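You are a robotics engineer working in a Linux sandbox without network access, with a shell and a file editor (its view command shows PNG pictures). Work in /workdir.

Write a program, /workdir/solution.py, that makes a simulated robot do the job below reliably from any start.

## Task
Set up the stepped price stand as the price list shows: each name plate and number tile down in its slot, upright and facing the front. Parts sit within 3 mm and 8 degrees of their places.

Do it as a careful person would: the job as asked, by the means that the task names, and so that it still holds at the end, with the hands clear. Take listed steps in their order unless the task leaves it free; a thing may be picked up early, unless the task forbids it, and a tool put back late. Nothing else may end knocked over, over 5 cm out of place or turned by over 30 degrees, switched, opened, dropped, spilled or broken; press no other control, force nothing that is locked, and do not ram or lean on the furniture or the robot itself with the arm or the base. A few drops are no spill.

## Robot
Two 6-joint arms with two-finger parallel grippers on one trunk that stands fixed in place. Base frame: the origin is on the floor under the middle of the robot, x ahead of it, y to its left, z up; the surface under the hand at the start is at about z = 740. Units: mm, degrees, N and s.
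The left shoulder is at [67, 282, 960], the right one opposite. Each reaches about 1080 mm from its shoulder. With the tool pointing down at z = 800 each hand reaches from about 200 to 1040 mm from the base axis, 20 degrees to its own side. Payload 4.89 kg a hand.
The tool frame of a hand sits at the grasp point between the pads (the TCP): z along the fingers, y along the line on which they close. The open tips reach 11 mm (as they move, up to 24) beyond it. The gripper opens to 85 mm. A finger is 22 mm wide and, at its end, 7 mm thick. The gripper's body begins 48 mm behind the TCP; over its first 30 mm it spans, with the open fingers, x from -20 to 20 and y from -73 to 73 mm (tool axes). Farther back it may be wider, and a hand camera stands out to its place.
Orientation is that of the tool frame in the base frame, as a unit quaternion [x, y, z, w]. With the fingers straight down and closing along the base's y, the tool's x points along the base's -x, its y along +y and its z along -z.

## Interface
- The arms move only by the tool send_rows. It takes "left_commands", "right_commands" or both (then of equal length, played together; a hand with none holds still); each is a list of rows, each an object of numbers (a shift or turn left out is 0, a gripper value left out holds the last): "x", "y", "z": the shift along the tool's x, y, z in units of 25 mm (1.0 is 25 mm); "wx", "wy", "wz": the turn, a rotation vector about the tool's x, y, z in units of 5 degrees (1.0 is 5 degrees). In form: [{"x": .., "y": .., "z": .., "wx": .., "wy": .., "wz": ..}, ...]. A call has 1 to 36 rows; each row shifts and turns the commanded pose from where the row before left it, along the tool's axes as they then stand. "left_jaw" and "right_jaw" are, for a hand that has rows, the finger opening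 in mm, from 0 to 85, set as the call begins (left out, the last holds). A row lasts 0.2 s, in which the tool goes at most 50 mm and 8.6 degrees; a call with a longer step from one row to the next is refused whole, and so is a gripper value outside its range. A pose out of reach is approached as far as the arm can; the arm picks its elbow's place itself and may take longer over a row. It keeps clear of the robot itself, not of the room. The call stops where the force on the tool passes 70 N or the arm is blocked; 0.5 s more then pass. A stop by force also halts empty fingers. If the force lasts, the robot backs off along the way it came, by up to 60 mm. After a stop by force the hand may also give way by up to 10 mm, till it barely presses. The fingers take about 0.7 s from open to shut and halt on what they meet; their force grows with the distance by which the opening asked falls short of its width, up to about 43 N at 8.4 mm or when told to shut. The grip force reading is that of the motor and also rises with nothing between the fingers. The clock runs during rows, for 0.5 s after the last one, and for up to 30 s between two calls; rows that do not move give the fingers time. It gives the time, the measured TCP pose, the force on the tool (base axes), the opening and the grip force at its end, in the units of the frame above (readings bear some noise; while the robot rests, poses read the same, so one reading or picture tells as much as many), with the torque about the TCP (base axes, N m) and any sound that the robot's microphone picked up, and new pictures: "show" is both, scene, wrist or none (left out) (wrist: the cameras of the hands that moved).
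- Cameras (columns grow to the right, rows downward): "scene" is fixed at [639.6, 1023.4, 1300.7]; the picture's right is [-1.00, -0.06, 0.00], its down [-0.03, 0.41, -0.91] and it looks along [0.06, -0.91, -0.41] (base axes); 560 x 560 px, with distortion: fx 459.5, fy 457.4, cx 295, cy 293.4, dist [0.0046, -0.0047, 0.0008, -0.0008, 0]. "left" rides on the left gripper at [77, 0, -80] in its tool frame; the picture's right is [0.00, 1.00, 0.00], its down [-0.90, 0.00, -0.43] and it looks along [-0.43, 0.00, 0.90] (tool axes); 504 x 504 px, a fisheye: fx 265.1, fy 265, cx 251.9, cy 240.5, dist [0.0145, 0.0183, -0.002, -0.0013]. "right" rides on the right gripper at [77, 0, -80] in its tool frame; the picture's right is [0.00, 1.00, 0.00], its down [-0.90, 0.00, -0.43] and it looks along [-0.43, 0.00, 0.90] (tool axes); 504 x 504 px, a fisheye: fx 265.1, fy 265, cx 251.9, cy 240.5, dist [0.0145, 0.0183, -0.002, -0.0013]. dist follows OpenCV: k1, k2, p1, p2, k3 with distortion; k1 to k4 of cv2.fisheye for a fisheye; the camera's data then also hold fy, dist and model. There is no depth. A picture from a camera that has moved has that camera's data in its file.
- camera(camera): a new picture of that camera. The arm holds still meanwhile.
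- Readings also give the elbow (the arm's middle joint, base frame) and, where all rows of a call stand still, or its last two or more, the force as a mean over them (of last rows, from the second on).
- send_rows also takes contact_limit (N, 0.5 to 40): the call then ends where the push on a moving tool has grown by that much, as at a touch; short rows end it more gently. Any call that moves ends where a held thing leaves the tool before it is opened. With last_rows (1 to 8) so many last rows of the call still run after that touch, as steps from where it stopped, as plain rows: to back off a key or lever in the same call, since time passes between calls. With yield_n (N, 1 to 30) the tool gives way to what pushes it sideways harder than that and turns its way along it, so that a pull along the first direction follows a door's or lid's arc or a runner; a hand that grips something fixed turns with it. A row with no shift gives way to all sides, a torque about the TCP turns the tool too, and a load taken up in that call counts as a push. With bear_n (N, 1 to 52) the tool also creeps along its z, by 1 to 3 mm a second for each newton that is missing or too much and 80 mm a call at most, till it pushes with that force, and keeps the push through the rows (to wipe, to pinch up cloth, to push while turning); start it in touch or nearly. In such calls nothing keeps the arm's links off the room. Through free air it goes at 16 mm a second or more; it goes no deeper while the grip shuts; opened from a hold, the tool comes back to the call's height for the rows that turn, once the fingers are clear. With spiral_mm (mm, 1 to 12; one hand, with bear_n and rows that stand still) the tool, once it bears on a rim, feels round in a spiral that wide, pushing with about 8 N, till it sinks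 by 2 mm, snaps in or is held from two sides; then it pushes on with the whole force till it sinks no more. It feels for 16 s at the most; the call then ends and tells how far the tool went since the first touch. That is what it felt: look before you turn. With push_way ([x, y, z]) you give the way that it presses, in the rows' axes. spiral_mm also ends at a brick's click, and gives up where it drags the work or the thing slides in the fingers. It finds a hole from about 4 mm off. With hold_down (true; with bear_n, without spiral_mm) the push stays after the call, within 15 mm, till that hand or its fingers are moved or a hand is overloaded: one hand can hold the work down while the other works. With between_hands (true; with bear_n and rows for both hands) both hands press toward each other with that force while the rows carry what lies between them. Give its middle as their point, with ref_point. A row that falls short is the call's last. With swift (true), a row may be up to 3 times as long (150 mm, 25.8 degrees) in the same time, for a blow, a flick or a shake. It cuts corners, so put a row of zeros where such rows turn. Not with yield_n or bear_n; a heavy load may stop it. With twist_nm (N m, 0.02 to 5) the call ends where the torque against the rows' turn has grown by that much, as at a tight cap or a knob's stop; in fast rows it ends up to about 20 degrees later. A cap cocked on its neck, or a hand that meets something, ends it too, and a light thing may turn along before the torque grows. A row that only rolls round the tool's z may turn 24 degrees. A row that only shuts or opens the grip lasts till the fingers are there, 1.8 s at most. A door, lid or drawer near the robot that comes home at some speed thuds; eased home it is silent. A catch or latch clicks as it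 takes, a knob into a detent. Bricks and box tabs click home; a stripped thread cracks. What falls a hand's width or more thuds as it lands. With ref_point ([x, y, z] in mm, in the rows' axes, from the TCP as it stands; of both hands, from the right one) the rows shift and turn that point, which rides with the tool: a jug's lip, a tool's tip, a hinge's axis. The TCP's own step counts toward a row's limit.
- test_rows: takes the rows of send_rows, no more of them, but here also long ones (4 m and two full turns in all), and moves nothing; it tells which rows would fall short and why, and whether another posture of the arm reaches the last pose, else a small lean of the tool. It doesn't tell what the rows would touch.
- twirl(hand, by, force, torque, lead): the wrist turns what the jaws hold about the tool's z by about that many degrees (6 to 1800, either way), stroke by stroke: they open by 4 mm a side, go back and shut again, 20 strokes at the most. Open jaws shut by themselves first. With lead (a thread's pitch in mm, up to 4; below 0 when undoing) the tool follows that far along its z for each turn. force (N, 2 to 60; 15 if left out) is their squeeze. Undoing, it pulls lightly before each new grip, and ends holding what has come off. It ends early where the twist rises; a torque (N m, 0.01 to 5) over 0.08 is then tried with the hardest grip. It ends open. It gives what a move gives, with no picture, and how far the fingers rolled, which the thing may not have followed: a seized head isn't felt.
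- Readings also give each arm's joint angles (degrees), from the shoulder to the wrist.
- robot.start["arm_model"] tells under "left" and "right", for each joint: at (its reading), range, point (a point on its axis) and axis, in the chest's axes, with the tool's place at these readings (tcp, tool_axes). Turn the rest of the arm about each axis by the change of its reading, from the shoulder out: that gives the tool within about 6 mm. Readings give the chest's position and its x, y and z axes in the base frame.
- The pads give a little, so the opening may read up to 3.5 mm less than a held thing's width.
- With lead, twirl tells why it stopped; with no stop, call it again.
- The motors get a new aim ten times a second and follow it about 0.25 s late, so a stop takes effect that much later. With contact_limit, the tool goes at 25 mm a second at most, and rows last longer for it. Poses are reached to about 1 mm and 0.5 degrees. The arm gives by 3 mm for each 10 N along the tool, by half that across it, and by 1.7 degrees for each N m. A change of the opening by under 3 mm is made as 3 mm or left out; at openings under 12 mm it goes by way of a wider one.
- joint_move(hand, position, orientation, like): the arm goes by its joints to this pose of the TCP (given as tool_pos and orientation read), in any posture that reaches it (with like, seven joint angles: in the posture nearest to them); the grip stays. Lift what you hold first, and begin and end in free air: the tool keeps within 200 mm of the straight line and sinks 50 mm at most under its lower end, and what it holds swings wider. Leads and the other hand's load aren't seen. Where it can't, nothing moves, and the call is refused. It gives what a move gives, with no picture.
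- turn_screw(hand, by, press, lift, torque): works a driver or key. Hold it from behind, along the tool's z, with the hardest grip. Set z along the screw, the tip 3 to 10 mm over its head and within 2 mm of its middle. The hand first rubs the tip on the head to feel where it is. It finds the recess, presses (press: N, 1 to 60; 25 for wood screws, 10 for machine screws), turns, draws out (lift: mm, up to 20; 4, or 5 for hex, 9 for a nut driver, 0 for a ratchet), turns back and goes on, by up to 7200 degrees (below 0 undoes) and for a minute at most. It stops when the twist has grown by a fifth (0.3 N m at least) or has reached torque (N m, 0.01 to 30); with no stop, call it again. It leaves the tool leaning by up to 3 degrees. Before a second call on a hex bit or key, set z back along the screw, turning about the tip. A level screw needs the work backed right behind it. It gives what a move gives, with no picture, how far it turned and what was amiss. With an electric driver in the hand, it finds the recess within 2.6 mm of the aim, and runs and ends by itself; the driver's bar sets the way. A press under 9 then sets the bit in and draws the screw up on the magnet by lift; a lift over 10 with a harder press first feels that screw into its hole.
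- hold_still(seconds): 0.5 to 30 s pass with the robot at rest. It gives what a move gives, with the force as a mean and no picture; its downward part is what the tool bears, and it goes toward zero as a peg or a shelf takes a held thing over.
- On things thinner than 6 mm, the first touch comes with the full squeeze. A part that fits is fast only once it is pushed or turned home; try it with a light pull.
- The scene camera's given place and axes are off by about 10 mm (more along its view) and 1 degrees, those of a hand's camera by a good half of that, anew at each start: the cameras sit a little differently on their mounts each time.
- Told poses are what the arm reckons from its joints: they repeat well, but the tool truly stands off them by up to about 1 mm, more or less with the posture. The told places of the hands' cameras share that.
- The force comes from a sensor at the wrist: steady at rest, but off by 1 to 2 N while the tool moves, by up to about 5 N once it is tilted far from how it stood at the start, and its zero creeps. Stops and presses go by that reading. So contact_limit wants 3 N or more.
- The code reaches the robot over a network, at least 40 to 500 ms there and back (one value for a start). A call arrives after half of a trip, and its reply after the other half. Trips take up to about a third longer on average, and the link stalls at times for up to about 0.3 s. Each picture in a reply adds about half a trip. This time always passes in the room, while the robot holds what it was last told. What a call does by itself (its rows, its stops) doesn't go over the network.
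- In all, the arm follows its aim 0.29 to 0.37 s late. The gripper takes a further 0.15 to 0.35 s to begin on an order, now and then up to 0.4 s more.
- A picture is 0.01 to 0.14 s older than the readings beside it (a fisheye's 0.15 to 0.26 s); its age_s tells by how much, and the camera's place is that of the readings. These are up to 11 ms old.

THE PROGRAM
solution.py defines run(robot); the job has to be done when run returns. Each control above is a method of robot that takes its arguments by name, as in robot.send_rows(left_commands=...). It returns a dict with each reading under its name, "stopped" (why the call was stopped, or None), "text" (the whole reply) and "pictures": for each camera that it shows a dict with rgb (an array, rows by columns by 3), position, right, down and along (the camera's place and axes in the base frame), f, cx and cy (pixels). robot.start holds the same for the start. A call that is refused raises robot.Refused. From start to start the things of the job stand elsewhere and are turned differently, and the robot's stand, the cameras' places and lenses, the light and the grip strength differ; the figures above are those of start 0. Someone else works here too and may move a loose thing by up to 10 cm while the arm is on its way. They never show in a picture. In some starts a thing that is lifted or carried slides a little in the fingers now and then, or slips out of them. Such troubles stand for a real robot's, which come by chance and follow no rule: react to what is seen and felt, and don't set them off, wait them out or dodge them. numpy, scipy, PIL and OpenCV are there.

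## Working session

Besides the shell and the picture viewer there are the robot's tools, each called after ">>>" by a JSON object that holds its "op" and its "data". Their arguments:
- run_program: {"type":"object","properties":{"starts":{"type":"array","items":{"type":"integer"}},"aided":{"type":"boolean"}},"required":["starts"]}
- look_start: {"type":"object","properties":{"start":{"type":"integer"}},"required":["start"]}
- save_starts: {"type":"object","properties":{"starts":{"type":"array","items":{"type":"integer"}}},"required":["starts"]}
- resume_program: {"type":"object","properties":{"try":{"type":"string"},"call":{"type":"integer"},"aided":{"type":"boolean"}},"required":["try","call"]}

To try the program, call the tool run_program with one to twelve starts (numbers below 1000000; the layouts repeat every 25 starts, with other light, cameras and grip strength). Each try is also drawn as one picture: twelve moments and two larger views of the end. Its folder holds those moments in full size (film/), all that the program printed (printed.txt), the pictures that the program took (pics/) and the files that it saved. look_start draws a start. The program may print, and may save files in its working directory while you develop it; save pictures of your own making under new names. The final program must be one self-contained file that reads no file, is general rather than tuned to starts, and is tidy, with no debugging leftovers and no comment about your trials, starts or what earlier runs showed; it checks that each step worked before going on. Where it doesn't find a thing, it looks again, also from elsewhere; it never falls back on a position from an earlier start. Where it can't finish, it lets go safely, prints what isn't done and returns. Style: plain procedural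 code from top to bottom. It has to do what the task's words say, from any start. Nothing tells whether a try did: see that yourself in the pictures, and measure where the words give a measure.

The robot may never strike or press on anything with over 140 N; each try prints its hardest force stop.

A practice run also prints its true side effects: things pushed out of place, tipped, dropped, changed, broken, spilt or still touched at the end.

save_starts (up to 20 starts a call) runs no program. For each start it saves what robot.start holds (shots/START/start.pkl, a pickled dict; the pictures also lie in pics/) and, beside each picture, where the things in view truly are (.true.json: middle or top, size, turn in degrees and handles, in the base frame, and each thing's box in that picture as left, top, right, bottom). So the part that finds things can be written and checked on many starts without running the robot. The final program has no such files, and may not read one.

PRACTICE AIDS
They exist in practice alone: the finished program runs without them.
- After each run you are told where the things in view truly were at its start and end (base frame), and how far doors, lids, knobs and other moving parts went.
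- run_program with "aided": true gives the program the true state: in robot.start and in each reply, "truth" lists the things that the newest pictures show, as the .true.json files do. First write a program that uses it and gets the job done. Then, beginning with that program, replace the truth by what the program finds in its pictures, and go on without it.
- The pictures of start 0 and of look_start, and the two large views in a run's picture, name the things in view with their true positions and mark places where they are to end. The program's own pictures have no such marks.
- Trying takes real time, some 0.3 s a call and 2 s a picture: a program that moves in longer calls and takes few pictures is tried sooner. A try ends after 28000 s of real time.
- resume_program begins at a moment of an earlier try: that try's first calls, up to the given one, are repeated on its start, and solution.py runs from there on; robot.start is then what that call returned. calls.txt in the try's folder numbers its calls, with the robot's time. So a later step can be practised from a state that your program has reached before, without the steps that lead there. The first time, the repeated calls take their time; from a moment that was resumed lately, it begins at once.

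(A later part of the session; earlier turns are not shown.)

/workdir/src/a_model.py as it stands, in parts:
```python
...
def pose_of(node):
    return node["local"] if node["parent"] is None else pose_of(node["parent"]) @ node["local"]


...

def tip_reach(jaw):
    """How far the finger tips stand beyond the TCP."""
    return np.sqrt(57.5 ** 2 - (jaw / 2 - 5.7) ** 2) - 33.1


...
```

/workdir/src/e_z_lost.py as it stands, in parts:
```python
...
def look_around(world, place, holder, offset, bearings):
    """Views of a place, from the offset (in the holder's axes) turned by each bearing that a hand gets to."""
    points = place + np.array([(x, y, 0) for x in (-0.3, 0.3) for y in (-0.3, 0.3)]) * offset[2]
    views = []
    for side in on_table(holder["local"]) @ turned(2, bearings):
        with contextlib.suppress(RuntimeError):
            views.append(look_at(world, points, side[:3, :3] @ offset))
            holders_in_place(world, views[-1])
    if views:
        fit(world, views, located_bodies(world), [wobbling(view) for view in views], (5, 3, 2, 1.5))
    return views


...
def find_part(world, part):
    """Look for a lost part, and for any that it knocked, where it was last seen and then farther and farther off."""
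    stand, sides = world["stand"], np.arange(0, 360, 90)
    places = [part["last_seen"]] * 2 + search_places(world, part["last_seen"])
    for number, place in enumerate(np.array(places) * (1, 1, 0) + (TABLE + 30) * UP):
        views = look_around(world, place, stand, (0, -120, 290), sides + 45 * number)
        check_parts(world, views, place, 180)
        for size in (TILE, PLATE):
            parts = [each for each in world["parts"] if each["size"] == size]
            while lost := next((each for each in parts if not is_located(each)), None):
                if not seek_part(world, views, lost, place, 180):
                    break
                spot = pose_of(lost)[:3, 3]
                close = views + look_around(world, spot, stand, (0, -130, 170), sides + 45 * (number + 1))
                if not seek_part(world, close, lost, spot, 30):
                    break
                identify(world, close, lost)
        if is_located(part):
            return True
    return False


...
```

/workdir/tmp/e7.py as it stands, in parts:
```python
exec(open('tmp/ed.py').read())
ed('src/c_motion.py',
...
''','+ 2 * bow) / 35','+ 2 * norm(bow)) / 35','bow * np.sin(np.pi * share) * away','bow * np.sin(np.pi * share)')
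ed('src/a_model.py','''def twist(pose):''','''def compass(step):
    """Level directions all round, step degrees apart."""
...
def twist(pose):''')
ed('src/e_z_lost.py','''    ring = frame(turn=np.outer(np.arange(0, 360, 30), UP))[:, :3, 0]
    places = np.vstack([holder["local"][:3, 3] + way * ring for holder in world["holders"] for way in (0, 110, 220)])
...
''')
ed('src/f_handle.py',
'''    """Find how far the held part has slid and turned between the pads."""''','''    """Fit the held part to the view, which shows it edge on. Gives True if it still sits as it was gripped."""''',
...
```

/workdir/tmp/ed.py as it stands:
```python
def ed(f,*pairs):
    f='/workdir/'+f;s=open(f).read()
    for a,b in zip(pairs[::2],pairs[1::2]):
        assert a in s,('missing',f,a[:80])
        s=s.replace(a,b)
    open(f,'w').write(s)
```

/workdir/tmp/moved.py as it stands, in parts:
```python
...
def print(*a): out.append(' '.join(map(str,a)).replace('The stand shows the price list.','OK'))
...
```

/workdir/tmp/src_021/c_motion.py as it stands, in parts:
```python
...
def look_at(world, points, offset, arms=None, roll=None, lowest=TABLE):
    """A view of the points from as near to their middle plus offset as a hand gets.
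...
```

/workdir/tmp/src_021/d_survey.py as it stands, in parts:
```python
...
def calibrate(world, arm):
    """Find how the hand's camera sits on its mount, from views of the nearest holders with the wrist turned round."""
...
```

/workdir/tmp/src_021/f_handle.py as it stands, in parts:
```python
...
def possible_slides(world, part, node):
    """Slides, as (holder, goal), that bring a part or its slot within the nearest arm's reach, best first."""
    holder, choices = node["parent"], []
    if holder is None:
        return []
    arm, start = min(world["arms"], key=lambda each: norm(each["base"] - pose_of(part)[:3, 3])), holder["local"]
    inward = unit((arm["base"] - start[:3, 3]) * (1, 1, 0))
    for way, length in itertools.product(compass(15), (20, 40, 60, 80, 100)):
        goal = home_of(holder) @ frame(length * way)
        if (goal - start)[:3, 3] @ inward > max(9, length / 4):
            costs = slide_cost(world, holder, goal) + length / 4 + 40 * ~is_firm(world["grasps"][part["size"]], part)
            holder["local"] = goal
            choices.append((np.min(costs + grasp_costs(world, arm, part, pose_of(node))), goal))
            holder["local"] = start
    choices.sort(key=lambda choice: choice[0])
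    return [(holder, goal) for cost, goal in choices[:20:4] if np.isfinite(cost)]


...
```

View /workdir/tmp/a.png

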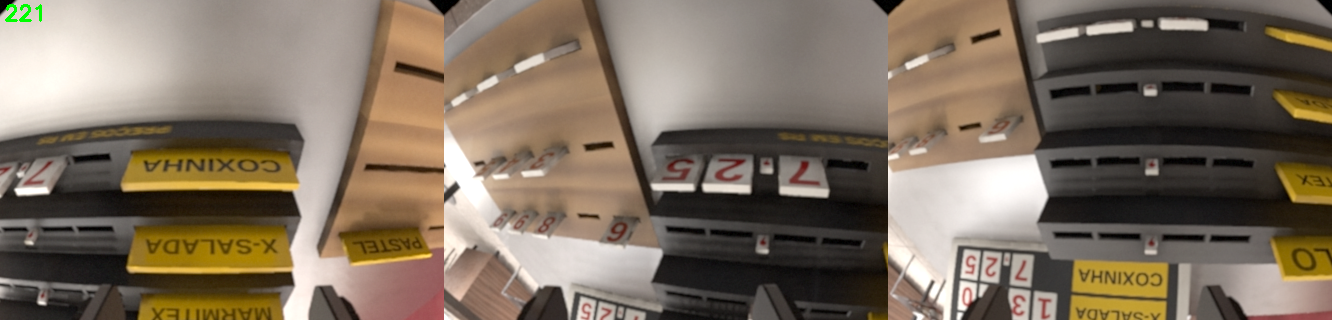

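>>> {"op": "run_program", "data": {"starts": [4,9,13,23,7,1], "aided": true}}

```text
start 4: the program ran to its end; ended at 670 s after 175 calls; force stops 0; side effects: none; picture: runs/024_start4/film.png
truly, at the start (base frame, mm): stepped price stand middle [491.0, 567.0, 809.0], turned 9.0 degrees; kilo name plate middle [326.0, 821.0, 772.0], turned -94.0 degrees; number six tile middle [536.0, 344.0, 772.0], turned -83.0 degrees; number four tile middle [461.0, 227.0, 772.0], turned -83.0 degrees; number nine tile middle [557.0, 186.0, 772.0], turned -83.0 degrees; number zero tile middle [358.0, 321.0, 772.0], turned -83.0 degrees; takeaway name plate middle [514.0, 943.0, 772.0], turned -94.0 degrees; number one tile middle [378.0, 163.0, 772.0], turned -83.0 degrees; number nine tile middle [564.0, 134.0, 772.0], turned -83.0 degrees; number five tile middle [467.0, 175.0, 772.0], turned -83.0 degrees; number zero tile middle [364.0, 268.0, 772.0], turned -83.0 degrees; burger name plate middle [415.0, 815.0, 772.0], turned -94.0 degrees; number one tile middle [385.0, 110.0, 772.0], turned -83.0 degrees; number three tile middle [454.0, 280.0, 772.0], turned -83.0 degrees; number eight tile middle [550.0, 239.0, 772.0], turned -83.0 degrees; number zero tile middle [371.0, 215.0, 772.0], turned -83.0 degrees
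truly, at the end (base frame, mm): stepped price stand middle [491.0, 567.0, 809.0], turned 9.0 degrees; kilo name plate middle [326.0, 821.0, 772.0], turned -94.0 degrees; number nine tile middle [557.0, 186.0, 772.0], turned -83.0 degrees; number zero tile middle [358.0, 321.0, 772.0], turned -83.0 degrees; takeaway name plate middle [514.0, 943.0, 772.0], turned -94.0 degrees; number nine tile middle [564.0, 134.0, 772.0], turned -83.0 degrees; number zero tile middle [364.0, 268.0, 772.0], turned -83.0 degrees; burger name plate middle [415.0, 815.0, 772.0], turned -94.0 degrees; number zero tile middle [371.0, 215.0, 772.0], turned -83.0 degrees; croquette name plate middle [424.0, 949.0, 772.0], turned -94.0 degrees
ghost not found others lost: 0
The stand shows the price list.

start 9: the program ran to its end; ended at 1106 s after 295 calls; force stops 0; side effects: none; picture: runs/024_start9/film.png
truly, at the start (base frame, mm): stepped price stand middle [868.0, 53.0, 809.0], turned 143.0 degrees; kilo name plate middle [884.0, 369.0, 772.0], turned -138.0 degrees; number six tile middle [665.0, -129.0, 772.0], turned -137.0 degrees; number four tile middle [526.0, -136.0, 772.0], turned -137.0 degrees; number nine tile middle [548.0, -238.0, 772.0], turned -137.0 degrees; number zero tile middle [542.0, 3.0, 772.0], turned -137.0 degrees; takeaway name plate middle [1104.0, 324.0, 772.0], turned -138.0 degrees; number one tile middle [426.0, -106.0, 772.0], turned -137.0 degrees; number nine tile middle [509.0, -274.0, 772.0], turned -137.0 degrees; number five tile middle [487.0, -172.0, 772.0], turned -137.0 degrees; number zero tile middle [504.0, -33.0, 772.0], turned -137.0 degrees; burger name plate middle [944.0, 302.0, 772.0], turned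 -138.0 degrees; number one tile middle [387.0, -142.0, 772.0], turned -137.0 degrees; number three tile middle [565.0, -99.0, 772.0], turned -137.0 degrees; number eight tile middle [587.0, -201.0, 772.0], turned -137.0 degrees; number zero tile middle [465.0, -70.0, 772.0], turned -137.0 degrees
truly, at the end (base frame, mm): stepped price stand middle [868.0, 53.0, 809.0], turned 143.0 degrees; kilo name plate middle [884.0, 369.0, 772.0], turned -138.0 degrees; number six tile middle [665.0, -129.0, 772.0], turned -137.0 degrees; number four tile middle [526.0, -136.0, 772.0], turned -137.0 degrees; number nine tile middle [548.0, -238.0, 772.0], turned -137.0 degrees; number zero tile middle [542.0, 3.0, 772.0], turned -137.0 degrees; takeaway name plate middle [1104.0, 324.0, 772.0], turned -138.0 degrees; number one tile middle [426.0, -106.0, 772.0], turned -137.0 degrees; number nine tile middle [509.0, -274.0, 772.0], turned -137.0 degrees; number five tile middle [487.0, -172.0, 772.0], turned -137.0 degrees; number zero tile middle [504.0, -33.0, 772.0], turned -137.0 degrees; burger name plate middle [944.0, 302.0, 772.0], turned -138.0 degrees; number one tile middle [387.0, -142.0, 772.0], turned -137.0 degrees; number three tile middle [565.0, -99.0, 772.0], turned -137.0 degrees; number eight tile middle [587.0, -201.0, 772.0], turned -137.0 degrees; number zero tile middle [465.0, -70.0, 772.0], turned -137.0 degrees
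ghost not found others lost: 0
The stand shows the price list.

start 13: the program ran to its end; ended at 794 s after 226 calls; force stops 0; side effects: none; picture: runs/024_start13/film.png
truly, at the start (base frame, mm): stepped price stand middle [823.0, 108.0, 809.0], turned -129.0 degrees; kilo name plate middle [911.0, 417.0, 772.0], turned -141.0 degrees; number six tile middle [699.0, -85.0, 772.0], turned -135.0 degrees; number four tile middle [560.0, -96.0, 772.0], turned -135.0 degrees; number nine tile middle [586.0, -197.0, 772.0], turned -135.0 degrees; number zero tile middle [572.0, 43.0, 772.0], turned -135.0 degrees; takeaway name plate middle [1129.0, 361.0, 772.0], turned -141.0 degrees; number one tile middle [459.0, -69.0, 772.0], turned -135.0 degrees; number nine tile middle [548.0, -234.0, 772.0], turned -135.0 degrees; number five tile middle [522.0, -133.0, 772.0], turned -135.0 degrees; number zero tile middle [534.0, 5.0, 772.0], turned -135.0 degrees; burger name plate middle [968.0, 347.0, 772.0], turned -141.0 degrees; number one tile middle [421.0, -107.0, 772.0], turned -135.0 degrees; number three tile middle [598.0, -58.0, 772.0], turned -135.0 degrees; number eight tile middle [623.0, -160.0, 772.0], turned -135.0 degrees; number zero tile middle [497.0, -32.0, 772.0], turned -135.0 degrees
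truly, at the end (base frame, mm): stepped price stand middle [823.0, 108.0, 809.0], turned -129.0 degrees; kilo name plate middle [911.0, 417.0, 772.0], turned -141.0 degrees; number six tile middle [699.0, -85.0, 772.0], turned -135.0 degrees; number four tile middle [560.0, -96.0, 772.0], turned -135.0 degrees; number nine tile middle [586.0, -197.0, 772.0], turned -135.0 degrees; number zero tile middle [572.0, 43.0, 772.0], turned -135.0 degrees; takeaway name plate middle [1129.0, 361.0, 772.0], turned -141.0 degrees; number one tile middle [459.0, -69.0, 772.0], turned -135.0 degrees; number nine tile middle [548.0, -234.0, 772.0], turned -135.0 degrees; number five tile middle [522.0, -133.0, 772.0], turned -135.0 degrees; number zero tile middle [534.0, 5.0, 772.0], turned -135.0 degrees; burger name plate middle [968.0, 347.0, 772.0], turned -141.0 degrees; number one tile middle [421.0, -107.0, 772.0], turned -135.0 degrees; number three tile middle [598.0, -58.0, 772.0], turned -135.0 degrees; number eight tile middle [623.0, -160.0, 772.0], turned -135.0 degrees; number zero tile middle [497.0, -32.0, 772.0], turned -135.0 degrees
ghost not found others lost: 0
The stand shows the price list.

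start 23: the program ran to its end; ended at 613 s after 167 calls; force stops 0; side effects: none; picture: runs/024_start23/film.png
truly, at the start (base frame, mm): stepped price stand middle [477.0, 565.0, 809.0], turned -170.0 degrees; kilo name plate middle [321.0, 793.0, 772.0], turned -91.0 degrees; number six tile middle [546.0, 330.0, 772.0], turned -89.0 degrees; number four tile middle [457.0, 222.0, 772.0], turned -89.0 degrees; number nine tile middle [548.0, 171.0, 772.0], turned -89.0 degrees; number zero tile middle [366.0, 327.0, 772.0], turned -89.0 degrees; takeaway name plate middle [503.0, 925.0, 772.0], turned -91.0 degrees; number one tile middle [368.0, 168.0, 772.0], turned -89.0 degrees; number nine tile middle [549.0, 118.0, 772.0], turned -89.0 degrees; number five tile middle [458.0, 169.0, 772.0], turned -89.0 degrees; number zero tile middle [367.0, 274.0, 772.0], turned -89.0 degrees; burger name plate middle [411.0, 792.0, 772.0], turned -91.0 degrees; number one tile middle [369.0, 115.0, 772.0], turned -89.0 degrees; number three tile middle [457.0, 275.0, 772.0], turned -89.0 degrees; number eight tile middle [547.0, 224.0, 772.0], turned -89.0 degrees; number zero tile middle [367.0, 221.0, 772.0], turned -89.0 degrees
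truly, at the end (base frame, mm): stepped price stand middle [477.0, 565.0, 809.0], turned -170.0 degrees; kilo name plate middle [321.0, 793.0, 772.0], turned -91.0 degrees; takeaway name plate middle [503.0, 925.0, 772.0], turned -91.0 degrees; number one tile middle [368.0, 168.0, 772.0], turned -89.0 degrees; burger name plate middle [411.0, 792.0, 772.0], turned -91.0 degrees; number one tile middle [369.0, 115.0, 772.0], turned -89.0 degrees; number zero tile middle [367.0, 221.0, 772.0], turned -89.0 degrees; croquette name plate middle [413.0, 926.0, 772.0], turned -91.0 degrees
ghost not found others lost: 0
The stand shows the price list.

start 7: the program ran to its end; ended at 876 s after 238 calls; force stops 0; side effects: none; picture: runs/024_start7/film.png
truly, at the start (base frame, mm): stepped price stand middle [811.0, 12.0, 809.0], turned -30.0 degrees; kilo name plate middle [851.0, 275.0, 772.0], turned -130.0 degrees; number six tile middle [655.0, -184.0, 772.0], turned -137.0 degrees; number four tile middle [516.0, -190.0, 772.0], turned -137.0 degrees; number nine tile middle [538.0, -292.0, 772.0], turned -137.0 degrees; number zero tile middle [532.0, -52.0, 772.0], turned -137.0 degrees; takeaway name plate middle [1075.0, 262.0, 772.0], turned -130.0 degrees; number one tile middle [416.0, -160.0, 772.0], turned -137.0 degrees; number nine tile middle [499.0, -328.0, 772.0], turned -137.0 degrees; number five tile middle [477.0, -226.0, 772.0], turned -137.0 degrees; number zero tile middle [493.0, -88.0, 772.0], turned -137.0 degrees; burger name plate middle [920.0, 217.0, 772.0], turned -130.0 degrees; number one tile middle [377.0, -196.0, 772.0], turned -137.0 degrees; number three tile middle [555.0, -154.0, 772.0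], turned -137.0 degrees; number eight tile middle [577.0, -256.0, 772.0], turned -137.0 degrees; number zero tile middle [455.0, -124.0, 772.0], turned -137.0 degrees
truly, at the end (base frame, mm): stepped price stand middle [811.0, 12.0, 809.0], turned -30.0 degrees; kilo name plate middle [851.0, 275.0, 772.0], turned -130.0 degrees; number six tile middle [655.0, -184.0, 772.0], turned -137.0 degrees; number four tile middle [516.0, -190.0, 772.0], turned -137.0 degrees; number nine tile middle [538.0, -292.0, 772.0], turned -137.0 degrees; number zero tile middle [532.0, -52.0, 772.0], turned -137.0 degrees; takeaway name plate middle [1075.0, 262.0, 772.0], turned -130.0 degrees; number one tile middle [416.0, -160.0, 772.0], turned -137.0 degrees; number nine tile middle [499.0, -328.0, 772.0], turned -137.0 degrees; number five tile middle [477.0, -226.0, 772.0], turned -137.0 degrees; number zero tile middle [493.0, -88.0, 772.0], turned -137.0 degrees; burger name plate middle [920.0, 217.0, 772.0], turned -130.0 degrees; number one tile middle [377.0, -196.0, 772.0], turned -137.0 degrees; number three tile middle [555.0, -154.0, 772.0], turned -137.0 degrees; number eight tile middle [577.0, -256.0, 772.0], turned -137.0 degrees; number zero tile middle [455.0, -124.0, 772.0], turned -137.0 degrees
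ghost not found others lost: 1
The stand shows the price list.

start 1: the program ran to its end; ended at 591 s after 162 calls; force stops 0; side effects: none; picture: runs/024_start1/film.png
truly, at the start (base frame, mm): stepped price stand middle [572.0, 506.0, 809.0], turned -82.0 degrees; kilo name plate middle [402.0, 758.0, 772.0], turned -87.0 degrees; number six tile middle [590.0, 293.0, 772.0], turned -87.0 degrees; number four tile middle [505.0, 183.0, 772.0], turned -87.0 degrees; number nine tile middle [598.0, 134.0, 772.0], turned -87.0 degrees; number zero tile middle [411.0, 285.0, 772.0], turned -87.0 degrees; takeaway name plate middle [574.0, 903.0, 772.0], turned -87.0 degrees; number one tile middle [418.0, 126.0, 772.0], turned -87.0 degrees; number nine tile middle [600.0, 81.0, 772.0], turned -87.0 degrees; number five tile middle [508.0, 130.0, 772.0], turned -87.0 degrees; number zero tile middle [413.0, 232.0, 772.0], turned -87.0 degrees; burger name plate middle [492.0, 764.0, 772.0], turned -87.0 degrees; number one tile middle [420.0, 73.0, 772.0], turned -87.0 degrees; number three tile middle [503.0, 236.0, 772.0], turned -87.0 degrees; number eight tile middle [595.0, 187.0, 772.0], turned -87.0 degrees; number zero tile middle [415.0, 179.0, 772.0], turned -87.0 degrees
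truly, at the end (base frame, mm): stepped price stand middle [572.0, 506.0, 809.0], turned -82.0 degrees; kilo name plate middle [402.0, 758.0, 772.0], turned -87.0 degrees; number six tile middle [590.0, 293.0, 772.0], turned -87.0 degrees; number four tile middle [505.0, 183.0, 772.0], turned -87.0 degrees; number nine tile middle [598.0, 134.0, 772.0], turned -87.0 degrees; number zero tile middle [411.0, 285.0, 772.0], turned -87.0 degrees; takeaway name plate middle [574.0, 903.0, 772.0], turned -87.0 degrees; number one tile middle [418.0, 126.0, 772.0], turned -87.0 degrees; number nine tile middle [600.0, 81.0, 772.0], turned -87.0 degrees; number five tile middle [508.0, 130.0, 772.0], turned -87.0 degrees; number zero tile middle [413.0, 232.0, 772.0], turned -87.0 degrees; burger name plate middle [492.0, 764.0, 772.0], turned -87.0 degrees; number one tile middle [420.0, 73.0, 772.0], turned -87.0 degrees; number three tile middle [503.0, 236.0, 772.0], turned -87.0 degrees; number eight tile middle [595.0, 187.0, 772.0], turned -87.0 degrees; number zero tile middle [415.0, 179.0, 772.0], turned -87.0 degrees
ghost not found others lost: 0
The stand shows the price list.
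```

```bash
cd /workdir && grep -H "! call" runs/024_*/log.txt | cut -c1-220 | head; grep -c "> find_again" runs/024_*/log.txt; grep -H "SEEK.*True" runs/024_*/log.txt | cut -c1-200; echo; grep -n "part_in_place.*False" runs/024_*/log.txt | cut -c1-240; grep -n "HOLD.*False" runs/024_*/log.txt | cut -c1-220
```

```text
runs/024_start1/log.txt:0
runs/024_start13/log.txt:1
runs/024_start23/log.txt:1
runs/024_start4/log.txt:3
runs/024_start7/log.txt:17
runs/024_start9/log.txt:16
runs/024_start23/log.txt:  SEEK 104 True [ 600.5  640.1  821.4    8.7  -44.4 -160.2] 0.61  stand 
runs/024_start23/log.txt:  SEEK 138 True [502.2 900.7 819.3  -5.5  -3.1 -90.6] 1.00  None 
runs/024_start7/log.txt:  SEEK 60 True [ 540.6 -293.1  776.  -166.3  -65.8    1.4] 0.75  tile rack TRUE-est [-1.1 -2.4  4.1] tilt 0/178.5
runs/024_start9/log.txt:  SEEK 84 True [1007.5  237.6  772.    -0.8   -0.  -138.7] 1.00  plate rack 
runs/024_start9/log.txt:  SEEK 94 True [1004.5  234.5  771.8  167.9   63.9    0.3] 0.60 slot plate rack 
runs/024_start9/log.txt:  SEEK 138 True [ 449.9 -204.3  773.4    4.8   -0.9   41.5] 0.73  tile rack 
runs/024_start9/log.txt:  SEEK 198 True [ 453.9 -209.7  772.    -0.2   -0.1   43.1] 1.00 slot tile rack 
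runs/024_start9/log.txt:  SEEK 210 True [ 454.  -210.2  774.7   -5.4   -1.1   46.3] 0.58  tile rack 

runs/024_start23/log.txt:209:  < part_in_place  [view97,view99,view101,view103] ghost  = False 0.61 [-0.   0.   0.  -0.1]  t=372 cpu=0.1
runs/024_start7/log.txt:123:  < part_in_place  [view53,view55,view57,view59] 0#1  = False 0.61 [ 0.1 -0.4  0.   1. ] TRUE-est [-1.2 -0.5  0.7] tilt 0/1.1 t=192 cpu=0.0
runs/024_start9/log.txt:149:  < part_in_place  [view73,view77,view81,view83] CHOPP#15  = False 1.00 [ 5.   0.4  0.  -0.5]  t=298 cpu=0.5
runs/024_start9/log.txt:278:  < part_in_place  [view127,view131,view133,view135] 2#5  = False 0.61 [-0.3  0.5 -0.  -1.3]  t=501 cpu=0.0
runs/024_start9/log.txt:524:  < part_in_place  list8 2#5  = False 0.59 [-0.  -0.3 -0.1 -0. ]  t=769 cpu=0.2
runs/024_start13/log.txt:180:  HOLD view88 False [981] tile rack far  = 0.89 [981] plate rack far  = None [981] stand far  = None
runs/024_start23/log.txt:131:  HOLD view55 False [939] tile rack far  = None [939] plate rack far  = 0.06 [939] stand far  = None
runs/024_start4/log.txt:139:  HOLD view55 False [988] tile rack far  = 0.85 [988] plate rack far  = None [988] stand far  = 0.69
runs/024_start4/log.txt:166:  HOLD view73 False [976] tile rack far  = 0.99 [976] plate rack far  = None [976] stand far  = None
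runs/024_start4/log.txt:241:  HOLD view131 False [987] tile rack far  = 0.22 [987] plate rack far  = None [987] stand far  = None
runs/024_start7/log.txt:138:  HOLD view61 False [901] tile rack far  = 0.44 [901] plate rack far  = None [901] stand far  = None
runs/024_start7/log.txt:169:  HOLD view67 False [878] tile rack far  = 0.43 [878] plate rack far  = None [878] stand far  = None
runs/024_start7/log.txt:185:  HOLD view73 False [987] tile rack far  = 0.56 [987] plate rack far  = None [987] stand far  = None
runs/024_start7/log.txt:198:  HOLD view77 False [965] tile rack far  = 0.56 [965] plate rack far  = None [965] stand far  = 0.11
runs/024_start7/log.txt:211:  HOLD view81 False [989] tile rack far  = None [989] plate rack far  = None [989] stand far  = 0.07
runs/024_start7/log.txt:224:  HOLD view85 False [983] tile rack far  = None [983] plate rack far  = 0.66 [983] stand far  = 0.04
runs/024_start7/log.txt:238:  HOLD view89 False [995] tile rack far  = None [995] plate rack far  = None [995] stand far  = 0.61
runs/024_start7/log.txt:251:  HOLD view93 False [982] tile rack far  = 0.04 [982] plate rack far  = None [982] stand far  = 0.13
runs/024_start7/log.txt:280:  HOLD view98 False [998] tile rack far  = 0.61 [998] plate rack far  = None [998] stand far  = 0.29
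runs/024_start7/log.txt:312:  HOLD view105 False [992] tile rack far  = 0.69 [992] plate rack far  = None [992] stand far  = None
runs/024_start7/log.txt:357:  HOLD view127 False [984] tile rack far  = 0.64 [984] plate rack far  = None [984] stand far  = None
runs/024_start7/log.txt:388:  HOLD view133 False [970] tile rack far  = 0.57 [970] plate rack far  = None [970] stand far  = None
runs/024_start7/log.txt:404:  HOLD view139 False [982] tile rack far  = None [982] plate rack far  = 0.62 [982] stand far  = 0.12
runs/024_start7/log.txt:417:  HOLD view145 False [990] tile rack far  = None [990] plate rack far  = 0.98 [990] stand far  = 0.94
runs/024_start7/log.txt:438:  HOLD view155 False [964] tile rack far  = None [964] plate rack far  = None [964] stand far  = 0.13
runs/024_start7/log.txt:451:  HOLD view159 False [973] tile rack far  = None [973] plate rack far  = None [973] stand far  = 0.30
runs/024_start7/log.txt:511:  HOLD view209 False [1002] tile rack far  = None [1002] plate rack far  = None [1002] stand far  = 0.57
runs/024_start9/log.txt:77:  HOLD view39 False [974] tile rack far  = None [974] plate rack far  = None [974] stand far  = 0.97
runs/024_start9/log.txt:90:  HOLD view43 False [988] tile rack far  = None [988] plate rack far  = None [988] stand far  = 0.32
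runs/024_start9/log.txt:142:  HOLD view73 False [977] tile rack far  = None [977] plate rack far  = 0.88 [977] stand far  = 0.58
runs/024_start9/log.txt:167:  HOLD view85 False [855] tile rack far  = None [855] plate rack far  = None [855] stand far  = 1.00
runs/024_start9/log.txt:219:  HOLD view107 False [973] tile rack far  = None [973] plate rack far  = None [973] stand far  = 1.00
runs/024_start9/log.txt:243:  HOLD view123 False [980] tile rack far  = None [980] plate rack far  = None [980] stand far  = 0.24
runs/024_start9/log.txt:257:  HOLD view127 False [996] tile rack far  = 0.07 [996] plate rack far  = None [996] stand far  = None
runs/024_start9/log.txt:274:  HOLD view135 False [1009] tile rack far  = 0.99 [1009] plate rack far  = None [1009] stand far  = None
runs/024_start9/log.txt:311:  HOLD view141 False [881] tile rack far  = 0.85 [881] plate rack far  = None [881] stand far  = None
runs/024_start9/log.txt:342:  HOLD view147 False [877] tile rack far  = 0.05 [877] plate rack far  = None [877] stand far  = None
runs/024_start9/log.txt:398:  HOLD view181 False [979] tile rack far  = 0.90 [979] plate rack far  = None [979] stand far  = None
runs/024_start9/log.txt:428:  HOLD view185 False [982] tile rack far  = 0.83 [982] plate rack far  = None [982] stand far  = None
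runs/024_start9/log.txt:457:  HOLD view189 False [984] tile rack far  = 0.96 [984] plate rack far  = None [984] stand far  = None
runs/024_start9/log.txt:486:  HOLD view193 False [981] tile rack far  = 0.79 [981] plate rack far  = None [981] stand far  = None
runs/024_start9/log.txt:506:  HOLD view199 False [870] tile rack far  = 0.95 [870] plate rack far  = None [870] stand far  = None
runs/024_start9/log.txt:519:  HOLD view203 False [866] tile rack far  = 0.20 [866] plate rack far  = None [866] stand far  = None
```

```bash
cd /workdir && for s in 7 9 4 13 23; do echo "== $s: $(grep '> calibrate' runs/024_start$s/log.txt | tr '\n' ' ')"; python3 - <<E
import re
L=open('runs/024_start$s/log.txt').read().split('\n')
i0=[i for i,l in enumerate(L) if '> find_part' in l][0]
from collections import Counter
c=Counter();arm=None
for l in L[i0:]:
    if l.startswith('  < look_at'): arm=re.search(r'(left|right) stray',l).group(1)
    if l.startswith('  HOLD'): c[arm,l.split()[2]]+=1
print(dict(c))
E
done; sed -n 108,140p runs/024_start7/log.txt | cut -c1-190; echo; sed -n 128,140p runs/024_start4/log.txt | cut -c1-190; grep -c "> calibrate" runs/01[89]*/log.txt | tr '\n' ' '
```

```text
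== 7: > calibrate  left  
{('left', 'True'): 42, ('right', 'True'): 18, ('right', 'False'): 16, ('left', 'False'): 1}
== 9: > calibrate  left  
{('left', 'True'): 50, ('right', 'True'): 35, ('right', 'False'): 15, ('left', 'False'): 1}
== 4: > calibrate  left  
{('left', 'True'): 57, ('right', 'True'): 5, ('right', 'False'): 2, ('left', 'False'): 1}
== 13: > calibrate  left  
{('left', 'True'): 79, ('right', 'True'): 9, ('right', 'False'): 1}
== 23: > calibrate  left  
{('left', 'True'): 66, ('right', 'False'): 1}
  < part_in_place  [view43,view45,view47,view51] 2#5  = True 1.00 [ 0.1  0.   0.  -0.1]  t=167 cpu=0.1
  < part_in_place  [view43,view45,view47,view51] 3#6  = True 1.00 [ 0.1 -0.1 -0.  -0. ] TRUE-est [-0.9 -0.9  0.6] tilt 0/0.2 t=167 cpu=0.0
  < part_in_place  [view43,view45,view47,view51] 6#10  = True 1.00 [ 0.1 -0.1 -0.   0. ] TRUE-est [-0.6 -0.8  0.5] tilt 0/0.2 t=167 cpu=0.0
  < part_in_place  [view43,view45,view47,view51] 7#11  = True 1.00 [ 0.  -0.1 -0.  -0.1] TRUE-est [-0.5 -1.   0.4] tilt 0/0.1 t=167 cpu=0.1
  < part_in_place  [view43,view45,view47,view51] 8#12  = True 1.00 [ 0.1 -0.1 -0.  -0.2] TRUE-est [-0.5 -1.2  0.3] tilt 0/0.1 t=167 cpu=0.0
  SEEK 52 False
  < look_at  arr(4, 3) [115.92  31.04 290.  ]  = view53 right stray [0. 0. 1.] lean 8 t=181 cpu=0.2
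  HOLD view53 True [991] tile rack far  = 0.70 [991] plate rack far  = None [991] stand far  = None
  < look_at  arr(4, 3) [-31.04 115.92 290.  ]  = view55 right stray [ 0. -0.  2.] lean 9 t=184 cpu=0.2
  HOLD view55 True [973] tile rack far  = 0.48 [973] plate rack far  = None [973] stand far  = None
  < look_at  arr(4, 3) [-115.92  -31.04  290.  ]  = view57 right stray [-0. -0.  2.] lean 20 t=188 cpu=0.2
  HOLD view57 True [962] tile rack far  = 0.49 [962] plate rack far  = None [962] stand far  = None
  < look_at  arr(4, 3) [  31.04 -115.92  290.  ]  = view59 right stray [-0. -0.  2.] lean 5 t=192 cpu=0.2
  HOLD view59 True [987] tile rack far  = 0.69 [987] plate rack far  = None [987] stand far  = None
  < part_in_place  [view53,view55,view57,view59] 0#0  = True 0.81 [-0.7 -1.1  0.   3. ] TRUE-est [-0.6  0.6  0.8] tilt 0/3.2 t=192 cpu=0.1
  < part_in_place  [view53,view55,view57,view59] 0#1  = False 0.61 [ 0.1 -0.4  0.   1. ] TRUE-est [-1.2 -0.5  0.7] tilt 0/1.1 t=192 cpu=0.0
  < part_in_place  [view53,view55,view57,view59] 0#1  = True 1.00 [-0.  -0.1  0.1 -0. ] TRUE-est [-1.1 -2.4  4.1] tilt 0/178.5 t=192 cpu=0.0
  SEEK 60 True [ 540.6 -293.1  776.  -166.3  -65.8    1.4] 0.75  tile rack TRUE-est [-1.1 -2.4  4.1] tilt 0/178.5
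  < look_at  arr(4, 3) [ 65.01 112.57 170.  ]  = view61 right stray [1. 0. 2.] lean 22 t=205 cpu=0.2
  > find_again  tile rack 
    < look_at  arr(334, 3) [-61.89  22.62 330.  ] roll=None lowest=990.00 = view63 right stray [1. 1. 0.] lean 9 t=209 cpu=0.2
    < confidence  [view63] tile rack  = 0.90  t=209 cpu=0.0
    < confidence  [view63] tile rack  = 0.04  t=209 cpu=0.0
    < confidence  [view63] tile rack  = 0.24  t=209 cpu=0.0
    < confidence  [view63] tile rack  = 0.22  t=209 cpu=0.0
    < confidence  [view63] tile rack  = 0.03  t=209 cpu=0.0
    < confidence  [view63] tile rack  = 0.04  t=209 cpu=0.0
    < confidence  [view63] tile rack  = 0.08  t=209 cpu=0.0
    < confidence  [view63] tile rack  = 0.00  t=209 cpu=0.0
  < find_again = 7.02  t=209 cpu=0.7
  HOLD view61 False [901] tile rack far  = 0.44 [901] plate rack far  = None [901] stand far  = None
  < look_at  arr(4, 3) [-112.57   65.01  170.  ]  = view65 right stray [ 0. -0.  2.] lean 16 t=216 cpu=0.2
  HOLD view65 True [884] tile rack far  = 0.42 [884] plate rack far  = None [884] stand far  = None

  > find_again  tile rack 
    < look_at  arr(334, 3) [-55.21 -27.31 330.  ] roll=None lowest=990.00 = view57 right stray [0. 3. 3.] lean 14 t=210 cpu=0.1
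    < confidence  [view57] tile rack  = 0.96  t=210 cpu=0.0
    < confidence  [view57] tile rack  = 0.06  t=210 cpu=0.0
    < confidence  [view57] tile rack  = 0.08  t=210 cpu=0.0
    < confidence  [view57] tile rack  = 0.02  t=210 cpu=0.0
    < confidence  [view57] tile rack  = 0.03  t=210 cpu=0.0
    < confidence  [view57] tile rack  = 0.06  t=210 cpu=0.0
    < confidence  [view57] tile rack  = 0.01  t=210 cpu=0.0
    < confidence  [view57] tile rack  = 0.01  t=210 cpu=0.0
  < find_again = 8.95  t=210 cpu=0.6
  HOLD view55 False [988] tile rack far  = 0.85 [988] plate rack far  = None [988] stand far  = 0.69
  < look_at  arr(4, 3) [-70.49 -97.12 290.  ]  = view59 right stray [0. 1. 4.] lean 25 t=216 cpu=0.2
runs/018_start116/log.txt:2 runs/018_start117/log.txt:1 runs/018_start118/log.txt:2 runs/018_start119/log.txt:1 runs/018_start120/log.txt:1 runs/018_start121/log.txt:1 runs/018_start122/log.txt:1 runs/018_start123/log.txt:2 runs/018_start124/log.txt:1 runs/018_start125/log.txt:1 runs/018_start127/log.txt:1 runs/018_start128/log.txt:2 runs/019_start126/log.txt:1 runs/019_start127/log.txt:2 runs/019_start129/log.txt:1 runs/019_start130/log.txt:1 runs/019_start131/log.txt:1 runs/019_start132/log.txt:2 runs/019_start133/log.txt:1 runs/019_start134/log.txt:1 runs/019_start135/log.txt:1 runs/019_start136/log.txt:2 runs/019_start137/log.txt:2 runs/019_start138/log.txt:2 
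```

```bash
cd /workdir && python3 - <<'E'
exec(open('tmp/ed.py').read())
ed('src/a_model.py','''def tip_reach(jaw):''','''def nearest_arm(world, place):
    return min(world["arms"], key=lambda arm: norm(arm["base"] - place))


def tip_reach(jaw):''')
ed('src/f_handle.py','''min(world["arms"], key=lambda each: norm(each["base"] - pose_of(part)[:3, 3])), holder["local"]''','''nearest_arm(world, pose_of(part)[:3, 3]), holder["local"]''')
ed('src/e_z_lost.py','''    views = []
    for side in on_table''','''    views, arms = [], [arm for arm in world["arms"] if arm["calibrated"]]
    for side in on_table''','''look_at(world, points, side[:3, :3] @ offset))''','''look_at(world, points, side[:3, :3] @ offset, arms))''',
'''        views = look_around(world, place, stand, (0, -120, 290), sides + 45 * number)
''','''        if not nearest_arm(world, place)["calibrated"]:
            with contextlib.suppress(RuntimeError):
                calibrate(world, nearest_arm(world, place))
        views = look_around(world, place, stand, (0, -120, 290), sides + 45 * number)
''')
E
./build.sh; cat src/*.py | awk 'length>120'
```

```text
1849 solution.py
```

>>> {"op": "run_program", "data": {"starts": [4,9,7,23], "aided": true}}

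```text
start 4: the program ran to its end; ended at 572 s after 150 calls; force stops 0; side effects: none; picture: runs/025_start4/film.png
truly, at the start (base frame, mm): stepped price stand middle [491.0, 567.0, 809.0], turned 9.0 degrees; kilo name plate middle [326.0, 821.0, 772.0], turned -94.0 degrees; number six tile middle [536.0, 344.0, 772.0], turned -83.0 degrees; number four tile middle [461.0, 227.0, 772.0], turned -83.0 degrees; number nine tile middle [557.0, 186.0, 772.0], turned -83.0 degrees; number zero tile middle [358.0, 321.0, 772.0], turned -83.0 degrees; takeaway name plate middle [514.0, 943.0, 772.0], turned -94.0 degrees; number one tile middle [378.0, 163.0, 772.0], turned -83.0 degrees; number nine tile middle [564.0, 134.0, 772.0], turned -83.0 degrees; number five tile middle [467.0, 175.0, 772.0], turned -83.0 degrees; number zero tile middle [364.0, 268.0, 772.0], turned -83.0 degrees; burger name plate middle [415.0, 815.0, 772.0], turned -94.0 degrees; number one tile middle [385.0, 110.0, 772.0], turned -83.0 degrees; number three tile middle [454.0, 280.0, 772.0], turned -83.0 degrees; number eight tile middle [550.0, 239.0, 772.0], turned -83.0 degrees; number zero tile middle [371.0, 215.0, 772.0], turned -83.0 degrees
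truly, at the end (base frame, mm): stepped price stand middle [491.0, 567.0, 809.0], turned 9.0 degrees; kilo name plate middle [326.0, 821.0, 772.0], turned -94.0 degrees; number nine tile middle [557.0, 186.0, 772.0], turned -83.0 degrees; number zero tile middle [358.0, 321.0, 772.0], turned -83.0 degrees; takeaway name plate middle [514.0, 943.0, 772.0], turned -94.0 degrees; number nine tile middle [564.0, 134.0, 772.0], turned -83.0 degrees; number zero tile middle [364.0, 268.0, 772.0], turned -83.0 degrees; burger name plate middle [415.0, 815.0, 772.0], turned -94.0 degrees; number zero tile middle [371.0, 215.0, 772.0], turned -83.0 degrees; croquette name plate middle [424.0, 949.0, 772.0], turned -94.0 degrees
ghost not found others lost: 0
The stand shows the price list.

start 9: the program ran to its end; ended at 855 s after 231 calls; force stops 0; side effects: none; picture: runs/025_start9/film.png
truly, at the start (base frame, mm): stepped price stand middle [868.0, 53.0, 809.0], turned 143.0 degrees; kilo name plate middle [884.0, 369.0, 772.0], turned -138.0 degrees; number six tile middle [665.0, -129.0, 772.0], turned -137.0 degrees; number four tile middle [526.0, -136.0, 772.0], turned -137.0 degrees; number nine tile middle [548.0, -238.0, 772.0], turned -137.0 degrees; number zero tile middle [542.0, 3.0, 772.0], turned -137.0 degrees; takeaway name plate middle [1104.0, 324.0, 772.0], turned -138.0 degrees; number one tile middle [426.0, -106.0, 772.0], turned -137.0 degrees; number nine tile middle [509.0, -274.0, 772.0], turned -137.0 degrees; number five tile middle [487.0, -172.0, 772.0], turned -137.0 degrees; number zero tile middle [504.0, -33.0, 772.0], turned -137.0 degrees; burger name plate middle [944.0, 302.0, 772.0], turned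 -138.0 degrees; number one tile middle [387.0, -142.0, 772.0], turned -137.0 degrees; number three tile middle [565.0, -99.0, 772.0], turned -137.0 degrees; number eight tile middle [587.0, -201.0, 772.0], turned -137.0 degrees; number zero tile middle [465.0, -70.0, 772.0], turned -137.0 degrees
truly, at the end (base frame, mm): stepped price stand middle [868.0, 53.0, 809.0], turned 143.0 degrees; kilo name plate middle [884.0, 369.0, 772.0], turned -138.0 degrees; number six tile middle [665.0, -129.0, 772.0], turned -137.0 degrees; number four tile middle [526.0, -136.0, 772.0], turned -137.0 degrees; number nine tile middle [548.0, -238.0, 772.0], turned -137.0 degrees; number zero tile middle [542.0, 3.0, 772.0], turned -137.0 degrees; takeaway name plate middle [1104.0, 324.0, 772.0], turned -138.0 degrees; number one tile middle [426.0, -106.0, 772.0], turned -137.0 degrees; number nine tile middle [509.0, -274.0, 772.0], turned -137.0 degrees; number five tile middle [487.0, -172.0, 772.0], turned -137.0 degrees; number zero tile middle [504.0, -33.0, 772.0], turned -137.0 degrees; burger name plate middle [944.0, 302.0, 772.0], turned -138.0 degrees; number one tile middle [387.0, -142.0, 772.0], turned -137.0 degrees; number three tile middle [565.0, -99.0, 772.0], turned -137.0 degrees; number eight tile middle [587.0, -201.0, 772.0], turned -137.0 degrees; number zero tile middle [465.0, -70.0, 772.0], turned -137.0 degrees
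ghost not found others lost: 0
The stand shows the price list.

start 7: the program ran to its end; ended at 840 s after 230 calls; force stops 0; side effects: none; picture: runs/025_start7/film.png
truly, at the start (base frame, mm): stepped price stand middle [811.0, 12.0, 809.0], turned -30.0 degrees; kilo name plate middle [851.0, 275.0, 772.0], turned -130.0 degrees; number six tile middle [655.0, -184.0, 772.0], turned -137.0 degrees; number four tile middle [516.0, -190.0, 772.0], turned -137.0 degrees; number nine tile middle [538.0, -292.0, 772.0], turned -137.0 degrees; number zero tile middle [532.0, -52.0, 772.0], turned -137.0 degrees; takeaway name plate middle [1075.0, 262.0, 772.0], turned -130.0 degrees; number one tile middle [416.0, -160.0, 772.0], turned -137.0 degrees; number nine tile middle [499.0, -328.0, 772.0], turned -137.0 degrees; number five tile middle [477.0, -226.0, 772.0], turned -137.0 degrees; number zero tile middle [493.0, -88.0, 772.0], turned -137.0 degrees; burger name plate middle [920.0, 217.0, 772.0], turned -130.0 degrees; number one tile middle [377.0, -196.0, 772.0], turned -137.0 degrees; number three tile middle [555.0, -154.0, 772.0], turned -137.0 degrees; number eight tile middle [577.0, -256.0, 772.0], turned -137.0 degrees; number zero tile middle [455.0, -124.0, 772.0], turned -137.0 degrees
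truly, at the end (base frame, mm): stepped price stand middle [811.0, 12.0, 809.0], turned -30.0 degrees; kilo name plate middle [851.0, 275.0, 772.0], turned -130.0 degrees; number six tile middle [655.0, -184.0, 772.0], turned -137.0 degrees; number four tile middle [516.0, -190.0, 772.0], turned -137.0 degrees; number nine tile middle [538.0, -292.0, 772.0], turned -137.0 degrees; number zero tile middle [532.0, -52.0, 772.0], turned -137.0 degrees; number one tile middle [416.0, -160.0, 772.0], turned -137.0 degrees; number nine tile middle [499.0, -328.0, 772.0], turned -137.0 degrees; number five tile middle [477.0, -226.0, 772.0], turned -137.0 degrees; number zero tile middle [493.0, -88.0, 772.0], turned -137.0 degrees; burger name plate middle [920.0, 217.0, 772.0], turned -130.0 degrees; number one tile middle [377.0, -196.0, 772.0], turned -137.0 degrees; number three tile middle [555.0, -154.0, 772.0], turned -137.0 degrees; number eight tile middle [577.0, -256.0, 772.0], turned -137.0 degrees; number zero tile middle [455.0, -124.0, 772.0], turned -137.0 degrees; croquette name plate middle [1006.0, 320.0, 772.0], turned -130.0 degrees
ghost not found others lost: 0
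The stand shows the price list.

start 23: the program ran to its end; ended at 631 s after 176 calls; force stops 0; side effects: none; picture: runs/025_start23/film.png
truly, at the start (base frame, mm): stepped price stand middle [477.0, 565.0, 809.0], turned -170.0 degrees; kilo name plate middle [321.0, 793.0, 772.0], turned -91.0 degrees; number six tile middle [546.0, 330.0, 772.0], turned -89.0 degrees; number four tile middle [457.0, 222.0, 772.0], turned -89.0 degrees; number nine tile middle [548.0, 171.0, 772.0], turned -89.0 degrees; number zero tile middle [366.0, 327.0, 772.0], turned -89.0 degrees; takeaway name plate middle [503.0, 925.0, 772.0], turned -91.0 degrees; number one tile middle [368.0, 168.0, 772.0], turned -89.0 degrees; number nine tile middle [549.0, 118.0, 772.0], turned -89.0 degrees; number five tile middle [458.0, 169.0, 772.0], turned -89.0 degrees; number zero tile middle [367.0, 274.0, 772.0], turned -89.0 degrees; burger name plate middle [411.0, 792.0, 772.0], turned -91.0 degrees; number one tile middle [369.0, 115.0, 772.0], turned -89.0 degrees; number three tile middle [457.0, 275.0, 772.0], turned -89.0 degrees; number eight tile middle [547.0, 224.0, 772.0], turned -89.0 degrees; number zero tile middle [367.0, 221.0, 772.0], turned -89.0 degrees
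truly, at the end (base frame, mm): stepped price stand middle [477.0, 565.0, 809.0], turned -170.0 degrees; kilo name plate middle [321.0, 793.0, 772.0], turned -91.0 degrees; number four tile middle [457.0, 222.0, 772.0], turned -89.0 degrees; takeaway name plate middle [503.0, 925.0, 772.0], turned -91.0 degrees; number one tile middle [368.0, 168.0, 772.0], turned -89.0 degrees; number five tile middle [458.0, 169.0, 772.0], turned -89.0 degrees; burger name plate middle [411.0, 792.0, 772.0], turned -91.0 degrees; number one tile middle [369.0, 115.0, 772.0], turned -89.0 degrees; number three tile middle [457.0, 275.0, 772.0], turned -89.0 degrees; number zero tile middle [367.0, 221.0, 772.0], turned -89.0 degrees; croquette name plate middle [413.0, 926.0, 772.0], turned -91.0 degrees; number five tile middle [459.0, 116.0, 772.0], turned -89.0 degrees
ghost not found others lost: 0
The stand shows the price list.
```

```bash
cd /workdir; grep -H "! call" runs/025_*/log.txt | cut -c1-220 | head; grep -c "> find_again" runs/025_*/log.txt; grep -H "< calibrate" runs/025_*/log.txt | cut -c1-260; grep -H "SEEK.*True" runs/025_*/log.txt | cut -c1-200; echo; grep -n "part_in_place.*False" runs/025_*/log.txt | cut -c1-240; grep -n "HOLD.*False" runs/025_*/log.txt | cut -c1-220; grep -H "< find_again" runs/025_*/log.txt
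```

```text
runs/025_start23/log.txt:0
runs/025_start4/log.txt:0
runs/025_start7/log.txt:0
runs/025_start9/log.txt:0
runs/025_start23/log.txt:< calibrate = None MOUNT [-0.05  1.37  1.97 -0.42 -0.02  0.22] price list [714.8 299.  741.5 -75.9] | tile rack [456.5 222.1 739.6  90.7] | plate rack [411.4 858.8 739.3 -90.8] | stand [ 476.3  564.8  739.5 -169.9] t=88 cpu=0.9
runs/025_start23/log.txt:  < calibrate = None MOUNT [ 7.63 -3.84  8.1   0.42 -0.14  0.09] price list [715.3 299.5 741.7 -76. ] | tile rack [456.8 222.5 739.6  90.6] | plate rack [411.4 858.7 739.2 -90.8] | stand [ 476.6  564.5  740.3 -169.6] t=236 cpu=1.1
runs/025_start4/log.txt:< calibrate = None MOUNT [-1.49  6.63  3.95 -0.04  0.09 -0.34] price list [653.3 215.2 740.9 -92.5] | tile rack [459.5 227.5 739.3  97.4] | plate rack [419.5 882.1 739.4 -93.7] | stand [489.9 566.8 740.3   9. ] t=91 cpu=1.0
runs/025_start4/log.txt:  < calibrate = None MOUNT [ 0.92  7.78 -3.08 -0.12 -0.22  0.42] price list [652.4 211.8 742.  -92.2] | tile rack [459.9 226.7 739.4  97.3] | plate rack [419.  882.  739.4 -93.5] | stand [490.1 566.7 739.6   9.1] t=389 cpu=1.2
runs/025_start7/log.txt:< calibrate = None MOUNT [ 3.22 -0.99 -2.47  0.1  -0.12 -0.29] price list [ 652.9 -386.9  740.5 -134.3] | tile rack [ 515.8 -188.4  739.6   43. ] | plate rack [ 963.6  269.7  739.4 -129.9] | stand [810.6  13.9 740.4 -30. ] t=84 cpu=1.2
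runs/025_start7/log.txt:  < calibrate = None MOUNT [-4.29  1.74 13.61  0.02  0.05  0.11] price list [ 652.6 -386.6  741.4 -133.6] | tile rack [ 515.8 -189.3  739.7   43. ] | plate rack [ 962.3  269.   739.9 -129.7] | stand [811.1  13.8 739.3 -29.9] t=255 cpu=1
runs/025_start9/log.txt:< calibrate = None MOUNT [ 4.15 -3.54 11.71 -0.32  0.15  0.47] price list [ 660.3 -268.   740.9 -141.4] | tile rack [ 526.1 -135.7  739.3   42.8] | plate rack [ 994.7  344.5  740.  -138.2] | stand [868.7  51.1 740.4 142.8] t=86 cpu=1.2
runs/025_start9/log.txt:  < calibrate = None MOUNT [ 2.05  4.51  6.33  0.23 -0.02  0.12] price list [ 660.9 -267.5  740.3 -141.2] | tile rack [ 525.9 -135.2  739.7   42.9] | plate rack [ 993.2  346.7  740.1 -138.3] | stand [868.1  52.9 740.3 143.1] t=131 cpu=1
runs/025_start23/log.txt:  SEEK 140 True [ 568.9  625.6  814.   117.4    3.  -123.4] 0.59  stand 
runs/025_start23/log.txt:  SEEK 164 True [506.4 903.9 819.   11.5   4.3  89.9] 0.84  None 
runs/025_start7/log.txt:  SEEK 185 True [1022.1  562.1  741.   115.8  -16.1  -52.1] 0.65  None 
runs/025_start9/log.txt:  SEEK 91 True [ 766.8  126.6  847.1 -104.7   38.6  109.8] 0.56  stand 

runs/025_start23/log.txt:225:  < part_in_place  [view133,view135,view137,view139] ghost  = False 0.62 [-0.1 -0.  -0.2  0. ]  t=483 cpu=0.1
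runs/025_start7/log.txt:235:  < part_in_place  [view178,view181,view184] ghost  = False 0.65 [ 0.  -0.1  0.1 -0.1]  t=638 cpu=0.4
runs/025_start9/log.txt:131:  < part_in_place  [view84,view86,view88,view90] ghost  = False 0.65 [ 0.  -0.  -0.  -0.1]  t=303 cpu=0.0
```

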